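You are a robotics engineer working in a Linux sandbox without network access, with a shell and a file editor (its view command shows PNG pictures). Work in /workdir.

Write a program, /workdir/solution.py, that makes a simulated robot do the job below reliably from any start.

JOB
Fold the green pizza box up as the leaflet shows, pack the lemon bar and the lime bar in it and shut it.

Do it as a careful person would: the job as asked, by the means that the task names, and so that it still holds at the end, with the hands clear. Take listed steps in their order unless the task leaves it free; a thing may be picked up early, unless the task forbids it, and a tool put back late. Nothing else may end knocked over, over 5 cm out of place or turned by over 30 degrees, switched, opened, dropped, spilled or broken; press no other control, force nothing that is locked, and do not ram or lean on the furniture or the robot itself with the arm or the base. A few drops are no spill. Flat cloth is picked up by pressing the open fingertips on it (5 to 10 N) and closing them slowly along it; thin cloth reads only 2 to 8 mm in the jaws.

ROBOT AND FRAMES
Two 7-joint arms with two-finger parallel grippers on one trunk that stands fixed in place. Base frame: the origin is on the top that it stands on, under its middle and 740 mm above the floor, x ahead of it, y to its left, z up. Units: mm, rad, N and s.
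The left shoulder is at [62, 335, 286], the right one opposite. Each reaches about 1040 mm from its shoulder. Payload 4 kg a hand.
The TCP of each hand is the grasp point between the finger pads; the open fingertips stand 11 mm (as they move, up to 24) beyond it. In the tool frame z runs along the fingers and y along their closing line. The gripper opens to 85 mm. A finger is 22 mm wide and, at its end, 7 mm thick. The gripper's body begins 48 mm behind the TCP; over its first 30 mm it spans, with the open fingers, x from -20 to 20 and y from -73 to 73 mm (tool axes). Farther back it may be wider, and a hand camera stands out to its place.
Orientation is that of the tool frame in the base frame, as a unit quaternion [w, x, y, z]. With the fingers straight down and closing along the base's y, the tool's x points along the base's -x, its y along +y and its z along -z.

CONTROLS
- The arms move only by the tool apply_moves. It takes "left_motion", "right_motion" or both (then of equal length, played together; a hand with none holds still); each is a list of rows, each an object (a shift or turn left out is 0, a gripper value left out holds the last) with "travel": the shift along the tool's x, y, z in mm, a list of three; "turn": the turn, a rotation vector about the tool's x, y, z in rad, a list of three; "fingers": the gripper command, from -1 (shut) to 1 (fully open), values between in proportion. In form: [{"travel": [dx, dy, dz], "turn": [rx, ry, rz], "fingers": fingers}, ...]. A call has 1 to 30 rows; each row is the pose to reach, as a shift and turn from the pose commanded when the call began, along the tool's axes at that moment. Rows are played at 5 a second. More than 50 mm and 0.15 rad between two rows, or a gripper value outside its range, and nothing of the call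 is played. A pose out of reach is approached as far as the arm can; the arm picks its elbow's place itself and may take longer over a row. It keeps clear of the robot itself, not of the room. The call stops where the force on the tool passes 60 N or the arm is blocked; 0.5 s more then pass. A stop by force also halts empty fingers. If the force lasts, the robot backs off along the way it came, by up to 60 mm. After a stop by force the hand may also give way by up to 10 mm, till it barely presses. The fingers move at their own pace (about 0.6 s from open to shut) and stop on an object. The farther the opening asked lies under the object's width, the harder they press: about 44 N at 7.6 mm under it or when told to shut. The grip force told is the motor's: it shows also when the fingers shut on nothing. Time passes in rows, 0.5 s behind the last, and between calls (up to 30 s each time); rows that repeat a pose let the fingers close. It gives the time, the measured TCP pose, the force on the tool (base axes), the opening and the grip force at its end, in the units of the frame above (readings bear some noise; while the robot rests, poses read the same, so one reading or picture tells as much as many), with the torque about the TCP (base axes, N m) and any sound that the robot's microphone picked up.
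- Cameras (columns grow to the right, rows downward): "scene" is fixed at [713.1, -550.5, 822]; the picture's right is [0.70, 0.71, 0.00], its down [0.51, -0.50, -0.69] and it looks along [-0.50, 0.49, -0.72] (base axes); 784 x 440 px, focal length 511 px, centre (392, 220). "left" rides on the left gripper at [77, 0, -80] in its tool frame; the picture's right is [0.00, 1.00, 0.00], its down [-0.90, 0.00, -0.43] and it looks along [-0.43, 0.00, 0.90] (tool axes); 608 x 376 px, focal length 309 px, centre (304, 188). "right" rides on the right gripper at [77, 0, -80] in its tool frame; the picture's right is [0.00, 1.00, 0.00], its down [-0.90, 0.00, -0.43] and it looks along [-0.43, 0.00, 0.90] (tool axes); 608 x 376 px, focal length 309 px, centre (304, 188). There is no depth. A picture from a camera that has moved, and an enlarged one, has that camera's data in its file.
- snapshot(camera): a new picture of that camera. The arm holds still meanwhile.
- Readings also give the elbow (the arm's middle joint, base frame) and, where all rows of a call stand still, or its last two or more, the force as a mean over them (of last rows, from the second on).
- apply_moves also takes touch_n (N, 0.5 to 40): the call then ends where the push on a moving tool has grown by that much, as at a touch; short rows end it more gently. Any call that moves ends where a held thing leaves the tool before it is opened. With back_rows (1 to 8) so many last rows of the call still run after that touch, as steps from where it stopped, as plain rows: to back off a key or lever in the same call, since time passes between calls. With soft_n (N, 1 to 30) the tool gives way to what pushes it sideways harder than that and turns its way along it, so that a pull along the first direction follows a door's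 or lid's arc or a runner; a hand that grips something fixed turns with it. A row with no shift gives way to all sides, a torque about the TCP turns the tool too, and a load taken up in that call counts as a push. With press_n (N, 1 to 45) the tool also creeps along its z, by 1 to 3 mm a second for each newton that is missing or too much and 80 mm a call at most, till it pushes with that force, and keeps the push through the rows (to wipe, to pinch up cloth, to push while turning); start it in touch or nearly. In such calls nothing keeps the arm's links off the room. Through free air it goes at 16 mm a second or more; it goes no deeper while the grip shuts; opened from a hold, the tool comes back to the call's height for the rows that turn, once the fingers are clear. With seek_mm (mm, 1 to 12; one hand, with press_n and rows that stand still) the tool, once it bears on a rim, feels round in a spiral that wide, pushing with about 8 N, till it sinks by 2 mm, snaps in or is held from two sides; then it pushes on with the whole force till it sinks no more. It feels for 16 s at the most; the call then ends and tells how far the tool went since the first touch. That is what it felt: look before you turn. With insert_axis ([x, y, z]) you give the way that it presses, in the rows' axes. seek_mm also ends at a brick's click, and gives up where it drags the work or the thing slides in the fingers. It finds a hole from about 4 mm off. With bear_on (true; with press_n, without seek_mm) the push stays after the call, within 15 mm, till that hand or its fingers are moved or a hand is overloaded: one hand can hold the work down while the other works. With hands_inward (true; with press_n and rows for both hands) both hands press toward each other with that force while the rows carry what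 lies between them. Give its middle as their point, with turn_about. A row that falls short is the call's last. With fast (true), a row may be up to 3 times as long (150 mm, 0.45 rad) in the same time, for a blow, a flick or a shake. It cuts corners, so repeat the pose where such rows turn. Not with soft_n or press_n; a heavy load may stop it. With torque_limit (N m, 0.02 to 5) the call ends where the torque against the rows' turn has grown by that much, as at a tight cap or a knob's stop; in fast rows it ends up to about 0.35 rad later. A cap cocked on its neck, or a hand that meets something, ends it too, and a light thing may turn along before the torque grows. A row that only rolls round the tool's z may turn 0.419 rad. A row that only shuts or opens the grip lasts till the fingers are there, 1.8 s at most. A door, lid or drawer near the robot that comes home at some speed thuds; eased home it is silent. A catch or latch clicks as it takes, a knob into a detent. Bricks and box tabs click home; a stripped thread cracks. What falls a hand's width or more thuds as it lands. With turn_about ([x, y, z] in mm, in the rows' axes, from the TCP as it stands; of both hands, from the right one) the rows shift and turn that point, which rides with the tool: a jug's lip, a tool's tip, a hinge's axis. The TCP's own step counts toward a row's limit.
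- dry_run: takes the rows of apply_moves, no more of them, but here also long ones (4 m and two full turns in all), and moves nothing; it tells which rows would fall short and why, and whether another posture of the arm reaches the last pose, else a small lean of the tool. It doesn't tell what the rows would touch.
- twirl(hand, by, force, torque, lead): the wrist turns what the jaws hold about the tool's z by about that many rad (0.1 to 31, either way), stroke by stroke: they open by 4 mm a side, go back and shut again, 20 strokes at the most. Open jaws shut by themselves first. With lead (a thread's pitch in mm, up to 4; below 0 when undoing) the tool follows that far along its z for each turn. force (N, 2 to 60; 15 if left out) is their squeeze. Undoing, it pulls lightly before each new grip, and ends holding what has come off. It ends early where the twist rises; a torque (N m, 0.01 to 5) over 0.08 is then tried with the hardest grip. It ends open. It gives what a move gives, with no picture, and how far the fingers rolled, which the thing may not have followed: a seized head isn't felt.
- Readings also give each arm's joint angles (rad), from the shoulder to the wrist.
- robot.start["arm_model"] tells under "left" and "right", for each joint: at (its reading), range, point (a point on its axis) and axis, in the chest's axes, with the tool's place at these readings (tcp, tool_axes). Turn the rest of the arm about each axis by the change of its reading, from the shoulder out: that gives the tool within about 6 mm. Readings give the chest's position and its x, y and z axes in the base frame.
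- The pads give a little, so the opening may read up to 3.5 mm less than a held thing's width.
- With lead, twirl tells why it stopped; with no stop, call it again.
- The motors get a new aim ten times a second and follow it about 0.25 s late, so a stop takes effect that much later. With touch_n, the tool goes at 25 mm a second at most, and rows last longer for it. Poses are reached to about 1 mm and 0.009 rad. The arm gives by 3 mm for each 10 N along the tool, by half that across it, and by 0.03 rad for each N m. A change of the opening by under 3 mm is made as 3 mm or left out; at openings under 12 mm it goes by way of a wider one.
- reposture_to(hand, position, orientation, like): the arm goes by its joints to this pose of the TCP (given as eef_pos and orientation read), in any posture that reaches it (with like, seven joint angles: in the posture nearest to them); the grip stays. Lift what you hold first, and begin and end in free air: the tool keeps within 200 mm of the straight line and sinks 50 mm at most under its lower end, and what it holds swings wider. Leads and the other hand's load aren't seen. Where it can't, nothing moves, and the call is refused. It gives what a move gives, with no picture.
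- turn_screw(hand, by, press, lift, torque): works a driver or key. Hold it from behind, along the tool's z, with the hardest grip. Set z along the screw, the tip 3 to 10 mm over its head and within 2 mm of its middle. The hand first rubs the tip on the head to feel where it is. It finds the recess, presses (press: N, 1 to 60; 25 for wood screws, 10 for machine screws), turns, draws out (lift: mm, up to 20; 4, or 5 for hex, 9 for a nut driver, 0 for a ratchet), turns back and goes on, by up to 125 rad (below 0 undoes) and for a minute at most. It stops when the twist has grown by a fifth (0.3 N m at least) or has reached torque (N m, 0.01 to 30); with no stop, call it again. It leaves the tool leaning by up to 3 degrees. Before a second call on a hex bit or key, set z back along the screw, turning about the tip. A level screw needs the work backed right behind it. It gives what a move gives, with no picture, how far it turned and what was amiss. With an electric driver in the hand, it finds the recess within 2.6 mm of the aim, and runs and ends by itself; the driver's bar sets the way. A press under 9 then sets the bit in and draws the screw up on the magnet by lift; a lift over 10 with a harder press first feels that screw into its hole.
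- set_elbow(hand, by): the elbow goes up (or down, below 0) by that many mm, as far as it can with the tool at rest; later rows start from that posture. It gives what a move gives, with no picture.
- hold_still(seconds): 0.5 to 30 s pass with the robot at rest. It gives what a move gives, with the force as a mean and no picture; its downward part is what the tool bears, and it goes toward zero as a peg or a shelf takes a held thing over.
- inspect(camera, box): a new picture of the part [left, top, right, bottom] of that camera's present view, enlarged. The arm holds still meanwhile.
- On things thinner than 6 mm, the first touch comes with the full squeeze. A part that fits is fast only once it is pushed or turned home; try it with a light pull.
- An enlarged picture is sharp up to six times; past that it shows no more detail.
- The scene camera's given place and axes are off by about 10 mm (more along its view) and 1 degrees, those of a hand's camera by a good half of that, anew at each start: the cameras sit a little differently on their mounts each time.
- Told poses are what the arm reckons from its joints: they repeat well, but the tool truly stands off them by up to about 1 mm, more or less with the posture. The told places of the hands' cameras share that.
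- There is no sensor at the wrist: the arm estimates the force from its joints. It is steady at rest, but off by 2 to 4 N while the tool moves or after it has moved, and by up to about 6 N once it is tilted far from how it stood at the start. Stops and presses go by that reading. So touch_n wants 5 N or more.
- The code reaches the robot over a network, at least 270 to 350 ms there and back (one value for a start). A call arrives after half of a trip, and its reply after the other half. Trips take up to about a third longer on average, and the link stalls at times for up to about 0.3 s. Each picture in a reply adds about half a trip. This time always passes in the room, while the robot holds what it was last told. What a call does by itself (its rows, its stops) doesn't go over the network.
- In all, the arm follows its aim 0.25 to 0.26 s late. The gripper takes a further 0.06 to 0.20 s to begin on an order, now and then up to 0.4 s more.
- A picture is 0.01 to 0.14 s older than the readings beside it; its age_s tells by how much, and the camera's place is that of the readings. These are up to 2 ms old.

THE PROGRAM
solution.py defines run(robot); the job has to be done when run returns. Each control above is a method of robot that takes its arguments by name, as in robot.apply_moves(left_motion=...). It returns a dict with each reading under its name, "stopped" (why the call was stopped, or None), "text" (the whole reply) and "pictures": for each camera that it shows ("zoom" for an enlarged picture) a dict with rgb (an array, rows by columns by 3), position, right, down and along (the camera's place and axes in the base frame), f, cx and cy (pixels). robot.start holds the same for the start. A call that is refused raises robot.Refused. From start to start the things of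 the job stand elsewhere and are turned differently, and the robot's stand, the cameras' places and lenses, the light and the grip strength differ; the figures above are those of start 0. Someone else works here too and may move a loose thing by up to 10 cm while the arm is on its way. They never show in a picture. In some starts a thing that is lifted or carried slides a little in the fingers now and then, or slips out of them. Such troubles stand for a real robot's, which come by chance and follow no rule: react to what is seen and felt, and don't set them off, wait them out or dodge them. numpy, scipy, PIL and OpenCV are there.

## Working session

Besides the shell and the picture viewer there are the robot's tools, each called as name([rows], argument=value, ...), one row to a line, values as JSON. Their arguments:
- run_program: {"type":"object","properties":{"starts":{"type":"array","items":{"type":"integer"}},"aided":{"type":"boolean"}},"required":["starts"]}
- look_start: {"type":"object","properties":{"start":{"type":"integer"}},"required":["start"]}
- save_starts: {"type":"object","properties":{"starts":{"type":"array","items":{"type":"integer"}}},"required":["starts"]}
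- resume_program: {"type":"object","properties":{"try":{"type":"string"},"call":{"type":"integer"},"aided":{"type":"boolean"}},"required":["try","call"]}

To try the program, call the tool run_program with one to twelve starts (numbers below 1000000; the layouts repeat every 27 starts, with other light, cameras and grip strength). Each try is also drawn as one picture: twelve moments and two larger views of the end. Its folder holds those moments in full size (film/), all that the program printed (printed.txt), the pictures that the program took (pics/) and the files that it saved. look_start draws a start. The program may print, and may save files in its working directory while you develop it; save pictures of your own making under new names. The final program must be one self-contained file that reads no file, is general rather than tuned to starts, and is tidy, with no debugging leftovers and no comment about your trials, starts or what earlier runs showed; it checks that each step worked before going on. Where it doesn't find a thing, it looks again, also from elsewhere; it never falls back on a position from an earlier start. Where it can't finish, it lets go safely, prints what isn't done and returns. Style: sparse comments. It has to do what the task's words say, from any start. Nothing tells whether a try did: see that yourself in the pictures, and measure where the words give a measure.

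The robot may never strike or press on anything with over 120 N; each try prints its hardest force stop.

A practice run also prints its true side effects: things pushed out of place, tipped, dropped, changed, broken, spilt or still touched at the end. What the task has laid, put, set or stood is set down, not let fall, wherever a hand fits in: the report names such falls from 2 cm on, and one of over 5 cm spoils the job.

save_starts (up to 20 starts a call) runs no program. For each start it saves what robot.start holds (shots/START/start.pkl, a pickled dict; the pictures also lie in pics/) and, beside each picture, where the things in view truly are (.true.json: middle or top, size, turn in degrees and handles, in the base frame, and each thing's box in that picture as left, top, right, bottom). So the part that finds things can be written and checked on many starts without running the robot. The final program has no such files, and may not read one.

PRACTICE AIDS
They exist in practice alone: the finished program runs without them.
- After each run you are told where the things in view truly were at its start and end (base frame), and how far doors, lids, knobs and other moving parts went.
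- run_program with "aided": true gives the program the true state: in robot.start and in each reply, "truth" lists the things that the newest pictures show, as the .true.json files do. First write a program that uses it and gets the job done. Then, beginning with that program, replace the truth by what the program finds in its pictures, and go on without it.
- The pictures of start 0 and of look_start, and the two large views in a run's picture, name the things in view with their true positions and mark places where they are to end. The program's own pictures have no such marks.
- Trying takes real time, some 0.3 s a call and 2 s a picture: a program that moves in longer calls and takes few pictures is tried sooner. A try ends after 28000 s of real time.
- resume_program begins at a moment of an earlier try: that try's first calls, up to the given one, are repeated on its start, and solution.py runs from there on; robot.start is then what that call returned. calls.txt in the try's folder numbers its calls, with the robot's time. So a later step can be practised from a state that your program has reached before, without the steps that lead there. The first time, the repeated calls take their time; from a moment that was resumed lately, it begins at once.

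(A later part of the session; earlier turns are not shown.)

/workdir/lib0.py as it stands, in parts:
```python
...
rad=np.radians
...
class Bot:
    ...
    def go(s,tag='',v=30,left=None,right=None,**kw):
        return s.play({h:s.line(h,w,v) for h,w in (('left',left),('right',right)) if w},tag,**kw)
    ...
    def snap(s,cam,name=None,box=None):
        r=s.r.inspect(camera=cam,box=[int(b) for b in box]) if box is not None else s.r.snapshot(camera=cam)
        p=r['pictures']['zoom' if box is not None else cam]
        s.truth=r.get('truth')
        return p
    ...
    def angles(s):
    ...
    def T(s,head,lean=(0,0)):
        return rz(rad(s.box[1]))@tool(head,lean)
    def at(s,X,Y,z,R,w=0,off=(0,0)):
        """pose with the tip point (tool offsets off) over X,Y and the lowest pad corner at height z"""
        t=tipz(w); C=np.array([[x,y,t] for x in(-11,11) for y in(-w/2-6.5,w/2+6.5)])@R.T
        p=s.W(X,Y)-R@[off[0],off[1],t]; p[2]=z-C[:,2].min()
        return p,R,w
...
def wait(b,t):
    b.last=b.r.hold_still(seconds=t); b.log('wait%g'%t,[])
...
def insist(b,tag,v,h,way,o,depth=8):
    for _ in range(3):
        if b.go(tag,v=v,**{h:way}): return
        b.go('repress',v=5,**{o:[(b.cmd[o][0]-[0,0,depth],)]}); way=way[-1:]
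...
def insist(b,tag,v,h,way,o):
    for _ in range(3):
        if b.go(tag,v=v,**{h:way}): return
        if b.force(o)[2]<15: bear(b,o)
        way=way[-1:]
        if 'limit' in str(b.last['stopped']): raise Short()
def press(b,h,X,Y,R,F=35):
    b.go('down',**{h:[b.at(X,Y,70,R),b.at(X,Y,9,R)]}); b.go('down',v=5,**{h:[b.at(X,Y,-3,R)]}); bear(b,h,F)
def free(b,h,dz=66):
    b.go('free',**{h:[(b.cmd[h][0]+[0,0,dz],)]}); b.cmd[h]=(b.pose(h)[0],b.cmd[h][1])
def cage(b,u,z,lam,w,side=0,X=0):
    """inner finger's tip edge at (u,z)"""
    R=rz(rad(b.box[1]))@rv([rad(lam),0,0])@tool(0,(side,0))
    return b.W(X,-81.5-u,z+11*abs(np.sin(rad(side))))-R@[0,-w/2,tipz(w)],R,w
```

View /workdir/v/m.png

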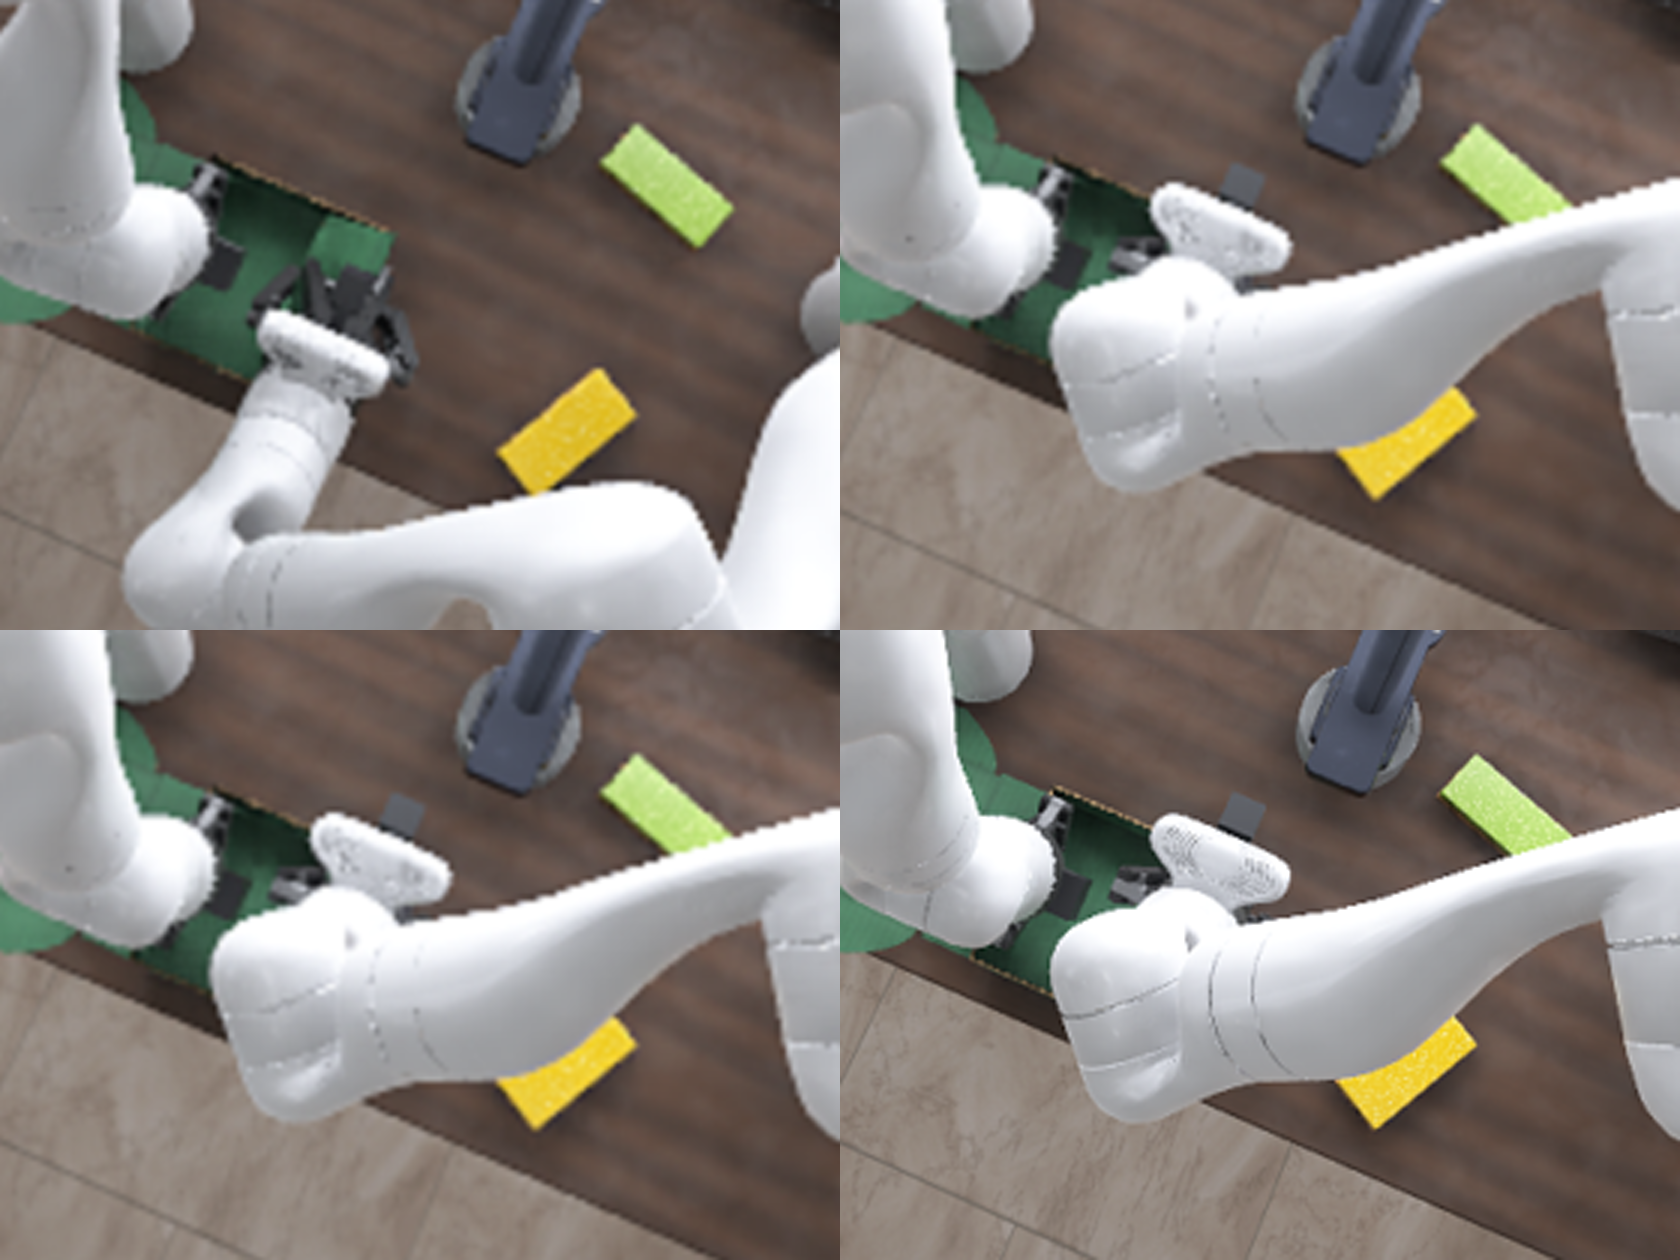

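```bash
cd /workdir
cat > e29.py <<'E'
def run(robot):
    b=Bot(robot); b.snap('scene'); b.angles(); b.box=b.tbox
    F=b.T(270)
    free(b,'right',20); b.box=b.tbox
    press(b,'right',-22,62,b.T(90,(-10,0)),35)
    P=lambda u,z:b.at(20,-81.5-u,z,F,0,(-11,0))
    b.go('to',left=[b.at(-60,-215,100,b.T(220)),P(115,80),P(115,20)])
    b.go('raise',v=10,left=[P(108*np.cos(a),80*np.sin(a)) for a in rad([20,35,45,55,65,75,85])]+[P(1.5,80)])
    b.go('wt',v=6,left=[P(-1.5*np.cos(a)-28*np.sin(a),52.5+28*np.cos(a)-1.5*np.sin(a)) for a in rad([15,30,45,60,75,88])])
    O=lambda u,z:P(u-22,z)
    b.go('iw',v=6,left=[O(-24,53),O(-27,46),O(-25,40),O(-21,34)]); wait(b,1)
    b.go('off',v=10,left=[O(-30,50),O(-25,80),O(10,105)])
    S=lambda u,z,lam,w,side=0:cage(b,u-w*np.cos(rad(lam)),z+w*np.sin(rad(lam)),lam,w,side,35)
    b.go('turn',left=[b.at(20,-130,110,b.T(180)),b.at(20,-130,110,b.T(90)),S(70,90,0,50,-14),S(55,40,30,50,-14)])
    G=lambda tag,v,*way:insist(b,tag,v,'left',list(way),'right')
    G('roll',10,S(30,41,30,50,-14),S(5,42,30,45,-8))
    G('roll',6,S(3,41,20,36,-4),S(3,39,10,32))
    G('roll',4,S(3,33,0,26),S(3,29,0,20),S(2,28,0,15))
    G('roll',4,S(2,26,0,9),(None,),(None,))
    free(b,'right',70)
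    R=b.T(180,(-16,0))
    b.go('to',right=[b.at(-60,20,80,b.T(135,(-16,0))),b.at(-62,-20,80,R),b.at(-56,-78,70,R)])
    for z in (52,47,43):
        b.go('top',v=4,right=[b.at(-56,-78,z,R)])
    b.go('up',right=[b.at(-56,-78,70,R),b.at(-70,0,90,R)])
    G('open',10,S(12,26,0,32),(None,),(None,))
    G('up',10,S(12,80,0,32))
E
cat lib0.py e29.py > solution.py
```

```text
(no output)
```

resume_program(try="035_start26", call=82, aided=true)

```text
start 26: the program ran to its end; ended at 277 s after 25 calls; force stops 0; side effects: gift front is still touched; gift inner is still touched; picture: runs/041_start26/film.png
truly, at the start (base frame, mm): green pizza box middle [203.0, -123.0, 2.0], turned 179.0 degrees; lemon bar middle [242.0, 140.0, 10.0], turned -119.0 degrees; green pizza box inside top [203.0, -125.0, 3.0], turned 179.0 degrees; lime bar middle [19.0, 144.0, 10.0], turned 160.0 degrees; green pizza box left back ear middle [303.0, -231.0, 2.0], turned to 0.0 degrees (shut 90.0, open 0.0); green pizza box left lid wing middle [291.0, -337.0, 2.0], turned to 0.0 degrees (shut 90.0, open 0.0); green pizza box left front ear middle [307.0, -17.0, 2.0], turned to -0.0 degrees (shut 90.0, open 0.0); green pizza box left side middle [305.0, -125.0, 2.0], turned to -0.0 degrees (shut 90.0, open 0.0); green pizza box lid middle [200.0, -332.0, 2.0], turned to 0.0 degrees (shut 90.0, open 0.0); green pizza box back wall middle [201.0, -230.0, 2.0], turned to -0.0 degrees (shut 90.0, open 0.0); green pizza box inner wall middle [206.0, 42.0, 2.0], turned to 0.0 degrees (shut 90.0, open 0.0); green pizza box lid flap middle [198.0, -429.0, 2.0], turned to 0.0 degrees (shut 90.0, open 0.0); green pizza box wall top middle [205.0, 13.0, 2.0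], turned to -0.0 degrees (shut 90.0, open 0.0); green pizza box front wall middle [205.0, -16.0, 2.0], turned to -0.0 degrees (shut 90.0, open 0.0); green pizza box right lid wing middle [108.0, -334.0, 2.0], turned to 0.0 degrees (shut 90.0, open 0.0); green pizza box right back ear middle [99.0, -228.0, 2.0], turned to 0.0 degrees (shut 90.0, open 0.0)
truly, at the end (base frame, mm): green pizza box middle [211.0, -117.0, 30.0], turned 179.0 degrees; lemon bar middle [242.0, 140.0, 10.0], turned -119.0 degrees; green pizza box inside top [211.0, -119.0, 31.0], turned 179.0 degrees; lime bar middle [19.0, 144.0, 10.0], turned 160.0 degrees; green pizza box wall top middle [213.0, -42.0, 95.0], turned to 76.7 degrees (shut 90.0, open 0.0); green pizza box right front ear middle [166.0, -43.0, 68.0], turned to 89.4 degrees (shut 90.0, open 0.0); green pizza box inner wall middle [213.0, -66.0, 81.0], turned to 46.9 degrees (shut 90.0, open 0.0); green pizza box front wall middle [213.0, -38.0, 69.0], turned to 83.0 degrees (shut 90.0, open 0.0); green pizza box left side middle [288.0, -123.0, 55.0], turned to 90.4 degrees (shut 90.0, open 0.0); green pizza box left front ear middle [260.0, -45.0, 67.0], turned to 89.3 degrees (shut 90.0, open 0.0); green pizza box right side middle [135.0, -120.0, 56.0], turned to 90.6 degrees (shut 90.0, open 0.0); green pizza box left back ear middle [258.0, -201.0, 42.0], turned to 85.9 degrees (shut 90.0, open 0.0); green pizza box right back ear middle [162.0, -196.0, 43.0], turned to 93.7 degrees (shut 90.0, open 0.0); green pizza box back wall middle [209.0, -223.0, 14.0], turned to 3.2 degrees (shut 90.0, open 0.0); green pizza box left lid wing middle [299.0, -330.0, 7.0], turned to 0.0 degrees (shut 90.0, open 0.0); green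 pizza box lid middle [208.0, -325.0, 8.0], turned to 3.2 degrees (shut 90.0, open 0.0)
truly, parts that move: green pizza box left back ear turns from 90 (shut) to 0 (open) degrees: 0 at the start, 0 to 86.1 on the way, 85.9 at the end; green pizza box left lid wing turns from 90 (shut) to 0 (open) degrees: 0 at the start, 0 to 0 on the way, 0 at the end; green pizza box left front ear turns from 90 (shut) to 0 (open) degrees: -0 at the start, -0 to 96.5 on the way, 89.3 at the end; green pizza box left side turns from 90 (shut) to 0 (open) degrees: -0 at the start, -0 to 90.5 on the way, 90.4 at the end; green pizza box lid turns from 90 (shut) to 0 (open) degrees: 0 at the start, -0.5 to 3.2 on the way, 3.2 at the end; green pizza box back wall turns from 90 (shut) to 0 (open) degrees: -0 at the start, -0 to 3.2 on the way, 3.2 at the end; green pizza box inner wall turns from 90 (shut) to 0 (open) degrees: 0 at the start, 0 to 63.5 on the way, 46.9 at the end; green pizza box lid flap turns from 90 (shut) to 0 (open) degrees: 0 at the start, 0 to 0 on the way, 0 at the end
      T: pizza box=[212, -130, 1]y179 lemon bar=[242, 140, 10]y-119 lime bar=[19, 144, 10]y160 LS=87 RS=90 RFE=92 LFE=82 FW=19 RBE=94 LBE=86 IW=1 L=-0
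      T: pizza box=[212, -130, 2]y179
[227] bear |L F(1 -2 -2) |R e(0 0 0) w0 F(0 -4 36)
      T: pizza box=[212, -130, 1]y179
[234] raise |L e(0 1 0) w0 F(1 0 -1) |R F(0 -4 37)
      T: IW=5 WT=6 FW=87 LS=86 LFE=89
[238] wt |L e(0 0 3) w0 F(0 -1 8) |R F(0 -4 36)
      T: WT=81 IW=9 FW=91 RFE=95 LS=88 LFE=97
[240] iw |L e(1 -3 3) w0 F(1 -4 6) |R F(0 -4 36)
      T: IW=35 WT=99 RFE=93 LFE=92 LS=90 RS=91
[242] wait1 |L F(1 -4 5) |R F(0 -4 36)
      T: WT=98 RFE=92 LS=91 LFE=91
[245] off |L e(0 0 0) w0 F(0 -1 0) |R F(0 -4 37)
      T: IW=16 LS=90 WT=54 RFE=90 FW=51 LFE=88
[252] turn |L e(1 0 0) w50 F(1 -1 -1) |R F(0 -3 36)
      T: pizza box=[212, -129, 1]y179
[254] turn |L e(0 0 0) w51 F(3 -2 0) |R F(0 -3 36)
      T: WT=67 IW=19 FW=55
[256] roll |L e(0 0 0) w46 F(0 1 0) |R F(0 -3 37)
      T: WT=64 IW=18 FW=85 LFE=89
[258] roll |L e(0 -1 0) w32 F(1 -2 0) |R F(0 -3 36)
      T: WT=89 IW=23 FW=90 BW=1 LFE=90
[261] roll |L e(1 -1 4) w18 F(0 -1 8) |R F(0 -3 36)
      T: WT=98 IW=59
[262] roll |L e(1 -2 6) w17 F(0 -2 10) |R F(0 -3 37)
      T: WT=97 IW=62 FW=89
      T: pizza box=[211, -129, 2]y179 BW=0
      T: IW=63
[269] top |L F(0 -2 10) |R e(0 0 1) w0 F(-2 1 5)
[270] top |L F(-1 -2 11) |R e(0 0 6) w0 F(-4 -1 14)
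      T: WT=96
[271] top |L F(0 -2 10) |R e(0 0 9) w0 F(-5 -2 25)
[273] up |L F(0 -2 11) |R e(0 -1 1) w0 F(-2 1 -1)
      T: IW=64
[274] open |L e(0 0 0) w33 F(2 -2 2) |R F(-3 1 -1)
      T: pizza box=[211, -126, 2]y179 WT=93 IW=52 FW=88 L=0
[276] up |L e(1 0 -1) w33 F(1 -2 -2) |R F(-3 1 -1)
      T: pizza box=[211, -117, 30]y179t9 WT=77 RFE=89 IW=47 FW=83 LFE=89 BW=3 L=3
```

```bash
cd /workdir; ls; cat lib0.py
```

```text
e1.py
e10.py
e11.py
e12.py
e13.py
e14.py
e15.py
e16.py
e17.py
e18.py
e19.py
e2.py
e20.py
e21.py
e22.py
e23.py
e24.py
e25.py
e26.py
e27.py
e28.py
e29.py
e3.py
e4.py
e5.py
e6.py
e7.py
e8.py
e9.py
lib0.py
mont.py
pics
rb.py
rect.py
runs
shots
solution.py
start0
v
import numpy as np, cv2, time
from scipy.spatial.transform import Rotation as Rot
from PIL import Image
np.set_printoptions(precision=1,suppress=True,linewidth=200)
HANDS=('left','right')
rad=np.radians
def unit(v):
    v=np.asarray(v,float); return v/np.linalg.norm(v)
def rv(v): return Rot.from_rotvec(v).as_matrix()
def rz(a): return rv([0,0,a])
def qmat(q): return Rot.from_quat([q[1],q[2],q[3],q[0]]).as_matrix()
def matq(R):
    q=Rot.from_matrix(R).as_quat(); return [float(q[3]),*map(float,q[:3])]
def logR(R): return Rot.from_matrix(R).as_rotvec()
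def tipz(w):
    y=37-(85-w)/2
    return 11+np.sqrt(57.5**2-y*y)-44
def tool(xdir,lean=(0,0)):
    """fingers down, tool x at heading xdir (deg); wrist leaning toward the vector lean (its length in deg)"""
    a=rad(xdir); x=np.array([np.cos(a),np.sin(a),0]); z=np.array([0,0,-1.])
    R=np.stack([x,np.cross(z,x),z],1)
    return rv(rad(np.array([-lean[1],lean[0],0.])))@R
class Kin:
    def __init__(s,start,h):
        m=1 if h=='left' else -1
        s.at=np.zeros(7); s.lim=np.array([3.054,2.199,3.054,2.53,3.054,2.042,3.054])[:,None]*[-1,1]; s.lim[3,0]=.035
        s.pt=np.array([[60.1,y*m,z] for y,z in ((330,157.6),(335.4,285.9),(341.8,496.3),(335.4,706.7),(329,915.1),(328.8,1021),(328.7,1188.5))])
        s.ax=np.array([[0,0,-m],[0,1,0],[0,0,m],[0,1,0],[0,0,m],[0,1,0],[0,0,m]],float)
        s.tcp=np.array([60.1,328.7*m,1330.5]); s.R=np.diag([-1.,-1,1])
    def fk(s,q):
        R=np.eye(3); t=np.zeros(3); P=[];A=[]
        rs=Rot.from_rotvec(s.ax*(q-s.at)[:,None]).as_matrix()
        for i in range(7):
            P.append(R@s.pt[i]+t); A.append(R@s.ax[i])
            t=t+R@(s.pt[i]-rs[i]@s.pt[i]); R=R@rs[i]
        return R@s.tcp+t,R@s.R,np.array(P),np.array(A)
    def ik(s,p,R,q,n=60,margin=.05):
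        q=np.array(q,float)
        for _ in range(n):
            pp,RR,P,A=s.fk(q)
            e=np.r_[(p-pp)/300,logR(R@RR.T)]
            if np.abs(e).max()<1e-3: return q,True
            J=np.vstack([np.cross(A,pp-P).T/300,A.T])
            dq=J.T@np.linalg.solve(J@J.T+.003*np.eye(6),e)
            dq*=min(1,.3/np.abs(dq).max())
            q=np.clip(q+dq,s.lim[:,0]+margin,s.lim[:,1]-margin)
        return q,False
    def seed(s,p,R,swivel=0):
        """elbow-up posture for a pose"""
        best=None
        W=p-310*R[:,2]; S=s.pt[1]; az=np.arctan2(W[1]-S[1],W[0]-S[0])
        _,_,P,A=s.fk(s.at)
        sg=np.sign(s.ax[0][2])
        for sgn in (1,-1):
            for q7 in (-2,0,2):
                q,ok=s.ik(p,R,[sgn*az+swivel,.6,0,2.2,0,.4,q7],100)
                if ok:
                    E=s.fk(q)[2][3]; c=-E[2]+20*np.abs(q[[2,4]]).sum()
                    if best is None or c<best[0]: best=c,q
        return None if best is None else best[1]
class Short(Exception): pass
class Bot:
    def __init__(s,robot):
        s.r=robot; s.last=robot.start; s.cmd={}; s.grip={}
        for h in HANDS:
            s.cmd[h]=s.pose(h); s.grip[h]=min(85,s.last[h+'_gripper_width'])
        s.kin={h:Kin(robot.start,h) for h in HANDS}; s.n=0; s.verbose=True; s.seen={}; s.truth=robot.start.get('truth'); s.angles()
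    def pose(s,h): return np.array(s.last[h+'_eef_pos'],float),qmat(s.last[h+'_orientation'])
    def force(s,h): return np.array(s.last[h+'_contact_force'],float)
    def rows(s,h,path):
        p0,R0=s.cmd[h]
        return [dict(travel=(R0.T@(p-p0)).tolist(),turn=logR(R0.T@R).tolist(),fingers=float(np.clip(w/42.5-1,-1,1))) for p,R,w in path]
    def play(s,paths,tag='',**kw):
        n=max(len(v) for v in paths.values())
        paths={h:v+[v[-1]]*(n-len(v)) for h,v in paths.items()}
        for i in range(0,n,30):
            part={h:v[i:i+30] for h,v in paths.items()}
            s.last=s.r.apply_moves(**{h+'_motion':s.rows(h,v) for h,v in part.items()},**kw)
            for h,v in part.items():
                s.cmd[h]=v[-1][:2]; s.grip[h]=v[-1][2]
            s.log(tag,part)
            if s.last['stopped'] or kw or 'out of reach' in s.last['text']:
                for h in (HANDS if s.last['stopped'] else part): s.cmd[h]=s.pose(h)
            if 'out of reach' in s.last['text']:
                print({h:(s.last[h+'_joint angles'],s.last[h+'_elbow']) for h in HANDS}); raise Short()
            if s.last['stopped']: return False
        return True
    def log(s,tag,hands):
        if not s.verbose: return
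        if tag in ('','down','free','touch','edge0','to','over') and not s.last['stopped']:
            s.truth=s.last.get('truth'); return s.angles()
        t=f"[{s.last['time']:.0f}] {tag}"
        for h in HANDS:
            p,R=s.pose(h)
            I=lambda v:' '.join(str(int(round(x))) for x in v)
            t+=f" |{h[0].upper()}"+(f" e({I(p-s.cmd[h][0])}) w{s.last[h+'_gripper_width']:.0f}" if h in hands else '')+f" F({I(s.force(h))})"
        if s.last['stopped']: t+=' STOP '+str(s.last['stopped'])[11:75]
        extra=[l for l in s.last['text'].split('\n') if not l.startswith(('time','left_','right_','chest','pictures','left joints','right joints','stopped in','stops so'))]
        print(t,*extra)
        s.truth=s.last.get('truth'); s.angles()
    def line(s,h,way,v=30,om=.14):
        p0,R0=s.cmd[h]; w0=s.grip[h]; out=[]
        for it in way:
            p,R,w=(list(it)+[None,None])[:3]
            p=p0 if p is None else np.array(p,float); R=R0 if R is None else R; w=w0 if w is None else w
            d=logR(R0.T@R)
            n=max(1,int(np.ceil(max(np.linalg.norm(p-p0)/v,np.linalg.norm(d)/om)-1e-6)))
            out+=[(p0+(p-p0)*k/n,R0@rv(d*k/n),w) for k in range(1,n+1)]
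            p0,R0,w0=p,R,w
        return out
    def go(s,tag='',v=30,left=None,right=None,**kw):
        return s.play({h:s.line(h,w,v) for h,w in (('left',left),('right',right)) if w},tag,**kw)
    def stage(s,h,p,R,w=None):
        q=s.kin[h].seed(np.array(p,float),R)
        print('stage',h,None if q is None else np.round(q,2).tolist())
        s.last=s.r.reposture_to(hand=h,position=list(map(float,p)),orientation=matq(R),like=q.tolist())
        s.cmd[h]=(np.array(p,float),R); s.log('stage',[h])
        print('   q',s.last[h+'_joint angles'],s.last[h+'_elbow'])
    def snap(s,cam,name=None,box=None):
        r=s.r.inspect(camera=cam,box=[int(b) for b in box]) if box is not None else s.r.snapshot(camera=cam)
        p=r['pictures']['zoom' if box is not None else cam]
        s.truth=r.get('truth')
        return p
    def zoom(s,P,half=130):
        c=s.scene=s.r.start['pictures'].get('scene') or getattr(s,'scene',None) or s.snap('scene')
        uv,z=proj(c,P); k=half*c['f']/z
        p=s.snap('scene',box=np.clip([uv[0]-k*1.78,uv[1]-k,uv[0]+k*1.78,uv[1]+k],0,[784,440,784,440]))
        s.angles(); return p
    def angles(s):
        if not s.truth: return
        out=[]
        for t in s.truth:
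            n=t['name']
            if 'inside' in n or not ('green pizza' in n or n.endswith(' bar')): continue
            k=''.join(w[0] for w in n[16:].split()).upper() if 'now' in t else n[-9:]
            v=f"{t['now']+0.01:.0f}" if 'now' in t else f"{[int(x) for x in t['centre']]}y{t['yaw']:.0f}"+(f"t{t['tilt']}" if t.get('tilt') else '')
            if n=='green pizza box': s.tbox=(np.array(t['centre'][:2]),t['yaw'])
            if s.seen.get(k,'0')!=v: out.append(k+'='+v)
            s.seen[k]=v
        if out: print('      T:',' '.join(out))
    def W(s,X,Y,z=0):
        c,a=s.box; return np.r_[c,0]+rz(rad(a))@[X,Y,z]
    def T(s,head,lean=(0,0)):
        return rz(rad(s.box[1]))@tool(head,lean)
    def at(s,X,Y,z,R,w=0,off=(0,0)):
        """pose with the tip point (tool offsets off) over X,Y and the lowest pad corner at height z"""
        t=tipz(w); C=np.array([[x,y,t] for x in(-11,11) for y in(-w/2-6.5,w/2+6.5)])@R.T
        p=s.W(X,Y)-R@[off[0],off[1],t]; p[2]=z-C[:,2].min()
        return p,R,w
def proj(p,P):
    d=np.asarray(P,float)-np.array(p['position'])
    z=d@np.array(p['along'])
    return np.stack([p['cx']+p['f']*(d@np.array(p['right']))/z,p['cy']+p['f']*(d@np.array(p['down']))/z],-1),z

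def campose(C,xdir):
    """tool pose with the camera at C looking straight down"""
    R=tool(xdir)@rv([0,np.arctan2(.4329,.9014),0])
    return np.array(C,float)-R@[77,0,-80],R
def edge_path(P,L,top=45,d=9,tip=-1.5):
    """P(u,z): pose with the pushing edge u outside the hinge at height z"""
    way=[P(L+6,10),P(L+6,tip),P(L-d,tip),P(L-d,tip)]
    for a in range(10,top+1,9):
        a=rad(a); r=L-d*(1-.35*a)
        way.append(P(r*np.cos(a),r*np.sin(a)+tip+.5))
    return way+[P(L+3,L*np.sin(a)-3),P(L+3,4)]
def fold_path(P,r,a0,a1,step=12):
    n=int(np.ceil((a1-a0)/step))
    return [P(r*np.cos(a)+1.5*np.sin(a),max(4,1.5+r*np.sin(a)-1.5*np.cos(a))) for a in rad(np.linspace(a0,a1,n+1))]
def hold(b,h,X,Y,R,F=38,w=0):
    b.go('hold0',**{h:[b.at(X,Y,9,R,w)]}); f0=b.force(h)[2]
    z=-8
    b.go('hold1',v=5,**{h:[b.at(X,Y,z,R,w)]}); f=b.force(h)[2]-f0
    z=3-(3-z)*min(1.8,F/max(f,1))
    b.go('hold2',v=5,**{h:[b.at(X,Y,z,R,w)]})
def edge(b,h,P,L,F=12,top=30,tip=0.2):
    b.go('touch',v=6,**{h:[P(L-16,8),P(L-16,-1.5)]})
    tip=b.pose(h)[0][2]-P(L-16,2.6)[0][2]+tip
    b.go('edge0',v=8,**{h:[P(L-16,6),P(L+5,6),P(L+5,tip)]}); f0=b.force(h)
    n=unit(P(1,0)[0]-P(0,0)[0]); d=6
    for _ in range(3):
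        b.go('edge1',v=6,**{h:[P(L-d,tip)]}); f=(b.force(h)-f0)@n
        if f>F-3: break
        d+=min(6,(F-f)/1.5)
    d+=max(0,(F-f)/1.5)
    way=[]
    for a in np.linspace(0,rad(top),4)[1:]:
        way.append(P((L-d)*np.cos(a),(L-d)*np.sin(a)+tip))
    b.go('lift',v=12,**{h:way+[P(L+5,L*np.sin(a)-3),P(L+5,tip)]})
    return [P(L-d,tip),P(L-d-1,6),P(L-d-4,12),P(L-d-9,19)]
def sync(b):
    for h in HANDS: b.cmd[h]=b.pose(h)
def wait(b,t):
    b.last=b.r.hold_still(seconds=t); b.log('wait%g'%t,[])
def ear_path(b,sx,sy,R,top=150,z=18,rho=38,a0=-15):
    way=[]
    for th in np.r_[a0,np.arange(0,top,15),top]:
        t=rad(th); d=np.array([-np.sin(t),np.cos(t)]); n=np.array([np.cos(t),np.sin(t)])
        c=np.array([81,78])+rho*d+(1.5+11*abs(n[0])+12*abs(n[1]))*n
        way.append(b.at(sx*c[0],sy*c[1],z,R))
    return way
def up(p,dz): return (p[0]+[0,0,dz],)+tuple(p[1:])
def straddle(b,u,z,lam,w,side=0,X=0):
    R=rz(rad(b.box[1]))@rv([rad(lam),0,0])@tool(180,(side,0))
    return b.W(X,-81.5-u,z+11*abs(np.sin(rad(side))))-R@[0,-w/2,tipz(w)],R,w
def insist(b,tag,v,h,way,o,depth=8):
    for _ in range(3):
        if b.go(tag,v=v,**{h:way}): return
        b.go('repress',v=5,**{o:[(b.cmd[o][0]-[0,0,depth],)]}); way=way[-1:]
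def bear(b,h,F=30):
    b.last=b.r.apply_moves(**{h+'_motion':[dict(travel=[0,0,0])]*5},press_n=F,bear_on=True); b.cmd[h]=b.pose(h); b.log('bear',[h])
def insist(b,tag,v,h,way,o):
    for _ in range(3):
        if b.go(tag,v=v,**{h:way}): return
        if b.force(o)[2]<15: bear(b,o)
        way=way[-1:]
        if 'limit' in str(b.last['stopped']): raise Short()
def press(b,h,X,Y,R,F=35):
    b.go('down',**{h:[b.at(X,Y,70,R),b.at(X,Y,9,R)]}); b.go('down',v=5,**{h:[b.at(X,Y,-3,R)]}); bear(b,h,F)
def free(b,h,dz=66):
    b.go('free',**{h:[(b.cmd[h][0]+[0,0,dz],)]}); b.cmd[h]=(b.pose(h)[0],b.cmd[h][1])
def cage(b,u,z,lam,w,side=0,X=0):
    """inner finger's tip edge at (u,z)"""
    R=rz(rad(b.box[1]))@rv([rad(lam),0,0])@tool(0,(side,0))
    return b.W(X,-81.5-u,z+11*abs(np.sin(rad(side))))-R@[0,-w/2,tipz(w)],R,w
```

```bash
cd /workdir; cat e27.py; echo ------; cat e29.py; echo -----; cat e25.py; echo ----; cat e24.py; ls runs | tail -20
```

```text
def run(robot):
    b=Bot(robot); b.snap('scene'); b.angles(); b.box=b.tbox
    bear(b,'right',35)
    S=lambda u,z,lam,w:straddle(b,u,z,lam,w,-16,15)
    b.go('turn',left=[(b.cmd['left'][0]+[0,0,30],),S(85,100,0,50),S(80,43,36,50)])
    G=lambda v,*way:insist(b,'roll',v,'left',list(way),'right')
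    G(10,S(30,41,42,46),S(6,40,42,45))
    G(6,S(4,40,30,39),S(3,40,20,35))
    G(4,S(3,39,10,32))
    G(4,S(3,33,0,26))
    G(4,S(3,29,0,20))
    G(4,S(2,28,0,15))
    G(4,S(2,28,0,9),(None,),(None,))
    G(4,S(1,24,0,9))
    G(4,S(1,20,0,9))
    G(4,S(0,16,0,5),(None,),(None,))
    G(10,S(12,17,0,32),(None,),(None,))
    G(10,S(12,80,0,32))
------
def run(robot):
    b=Bot(robot); b.snap('scene'); b.angles(); b.box=b.tbox
    F=b.T(270)
    free(b,'right',20); b.box=b.tbox
    press(b,'right',-22,62,b.T(90,(-10,0)),35)
    P=lambda u,z:b.at(20,-81.5-u,z,F,0,(-11,0))
    b.go('to',left=[b.at(-60,-215,100,b.T(220)),P(115,80),P(115,20)])
    b.go('raise',v=10,left=[P(108*np.cos(a),80*np.sin(a)) for a in rad([20,35,45,55,65,75,85])]+[P(1.5,80)])
    b.go('wt',v=6,left=[P(-1.5*np.cos(a)-28*np.sin(a),52.5+28*np.cos(a)-1.5*np.sin(a)) for a in rad([15,30,45,60,75,88])])
    O=lambda u,z:P(u-22,z)
    b.go('iw',v=6,left=[O(-24,53),O(-27,46),O(-25,40),O(-21,34)]); wait(b,1)
    b.go('off',v=10,left=[O(-30,50),O(-25,80),O(10,105)])
    S=lambda u,z,lam,w,side=0:cage(b,u-w*np.cos(rad(lam)),z+w*np.sin(rad(lam)),lam,w,side,35)
    b.go('turn',left=[b.at(20,-130,110,b.T(180)),b.at(20,-130,110,b.T(90)),S(70,90,0,50,-14),S(55,40,30,50,-14)])
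    G=lambda tag,v,*way:insist(b,tag,v,'left',list(way),'right')
    G('roll',10,S(30,41,30,50,-14),S(5,42,30,45,-8))
    G('roll',6,S(3,41,20,36,-4),S(3,39,10,32))
    G('roll',4,S(3,33,0,26),S(3,29,0,20),S(2,28,0,15))
    G('roll',4,S(2,26,0,9),(None,),(None,))
    free(b,'right',70)
    R=b.T(180,(-16,0))
    b.go('to',right=[b.at(-60,20,80,b.T(135,(-16,0))),b.at(-62,-20,80,R),b.at(-56,-78,70,R)])
    for z in (52,47,43):
        b.go('top',v=4,right=[b.at(-56,-78,z,R)])
    b.go('up',right=[b.at(-56,-78,70,R),b.at(-70,0,90,R)])
    G('open',10,S(12,26,0,32),(None,),(None,))
    G('up',10,S(12,80,0,32))
-----
def run(robot):
    b=Bot(robot); b.snap('scene'); b.angles(); b.box=b.tbox
    F=b.T(270)
    free(b,'right',20); b.box=b.tbox
    press(b,'right',-30,60,b.T(90,(-10,0)),35)
    P=lambda u,z:b.at(20,-81.5-u,z,F,0,(-11,0))
    b.go('to',left=[b.at(-60,-215,100,b.T(220)),P(115,80),P(115,20)])
    b.go('raise',v=10,left=[P(108*np.cos(a),80*np.sin(a)) for a in rad([20,35,45,55,65,75,85])]+[P(1.5,80)])
    b.go('wt',v=6,left=[P(-1.5*np.cos(a)-28*np.sin(a),52.5+28*np.cos(a)-1.5*np.sin(a)) for a in rad([15,30,45,60,75,90])])
    b.go('slide',v=8,left=[P(-49,51)])
    O=lambda u,z:P(u-22,z)
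    for A,r in (([15,30],22),([45,60],26),([70,80],30)):
        b.go('iw',v=6,left=[O(-7.3-r*np.cos(a)+1.5*np.sin(a),52.5-r*np.sin(a)-1.5*np.cos(a)) for a in rad(A)])
    b.go('home',v=4,left=[O(-4,21)])
    b.go('home',v=4,left=[O(0,21)])
    b.go('off',v=10,left=[O(-20,21),O(-20,70)])
----
def run(robot):
    b=Bot(robot); b.snap('scene'); b.angles(); b.box=b.tbox
    F=b.T(90); G=b.T(180)
    Q=lambda d,a,z=0:b.at(-72-d,-81.5-92*np.cos(rad(a)),z+92*np.sin(rad(a)),G,0,(-11,0))
    b.go('to',left=[b.at(60,-150,80,b.T(45)),b.at(-20,-170,80,b.T(120)),Q(8,0,60)])
    press(b,'right',0,-10,b.T(90,(-10,0)),38)
    b.go('touch',v=6,left=[Q(-16,0,10),Q(-16,0,-1.5)])
    tip=b.pose('left')[0][2]-Q(-16,0,2.6)[0][2]+.2
    b.go('edge0',v=8,left=[Q(-16,0,6),Q(5,0,6),Q(5,0,tip)])
    b.go('edge1',v=6,left=[Q(-4,0,tip)])
    b.go('lift',v=10,left=[Q(-5,10),Q(-5,20)])
    b.go('lift',v=12,left=[Q(-5,35),Q(-5,50)]); wait(b,1)
    b.go('off',v=20,left=[Q(8,50),Q(8,50,40)])
    free(b,'right',10); b.box=b.tbox
    press(b,'right',0,55,b.T(90,(-10,0)),35)
    P=lambda u,z:b.at(0,-81.5-u,z,F,0,(11,0))
    b.go('to',left=[b.at(-60,-215,100,b.T(120)),P(115,80),P(115,25)])
    b.go('raise',v=10,left=[P(108*np.cos(a),80*np.sin(a)) for a in rad([25,35,45,55,65,75,85])]+[P(1.5,80)])
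    for A in ([15,30],[45,60],[75,90]):
        b.go('wt',v=6,left=[P(-1.5*np.cos(a)-28*np.sin(a),52.5+28*np.cos(a)-1.5*np.sin(a)) for a in rad(A)])
    b.go('slide',v=8,left=[P(-49,51)])
    O=lambda u,z:P(u-22,z)
    for A,r in (([15,30],22),([45,60],26),([70,80],30)):
        b.go('iw',v=6,left=[O(-7.3-r*np.cos(a)+1.5*np.sin(a),52.5-r*np.sin(a)-1.5*np.cos(a)) for a in rad(A)])
    b.go('home',v=4,left=[O(-4,21)])
    b.go('home',v=4,left=[O(0,21)])
    b.go('off',v=10,left=[O(-20,21),O(-20,70)])
022_start26
023_start26
024_start26
025_start26
026_start26
027_start26
028_start26
029_start26
030_start26
031_start26
032_start26
033_start26
034_start26
035_start26
036_start26
037_start26
038_start26
039_start26
040_start26
041_start26
```

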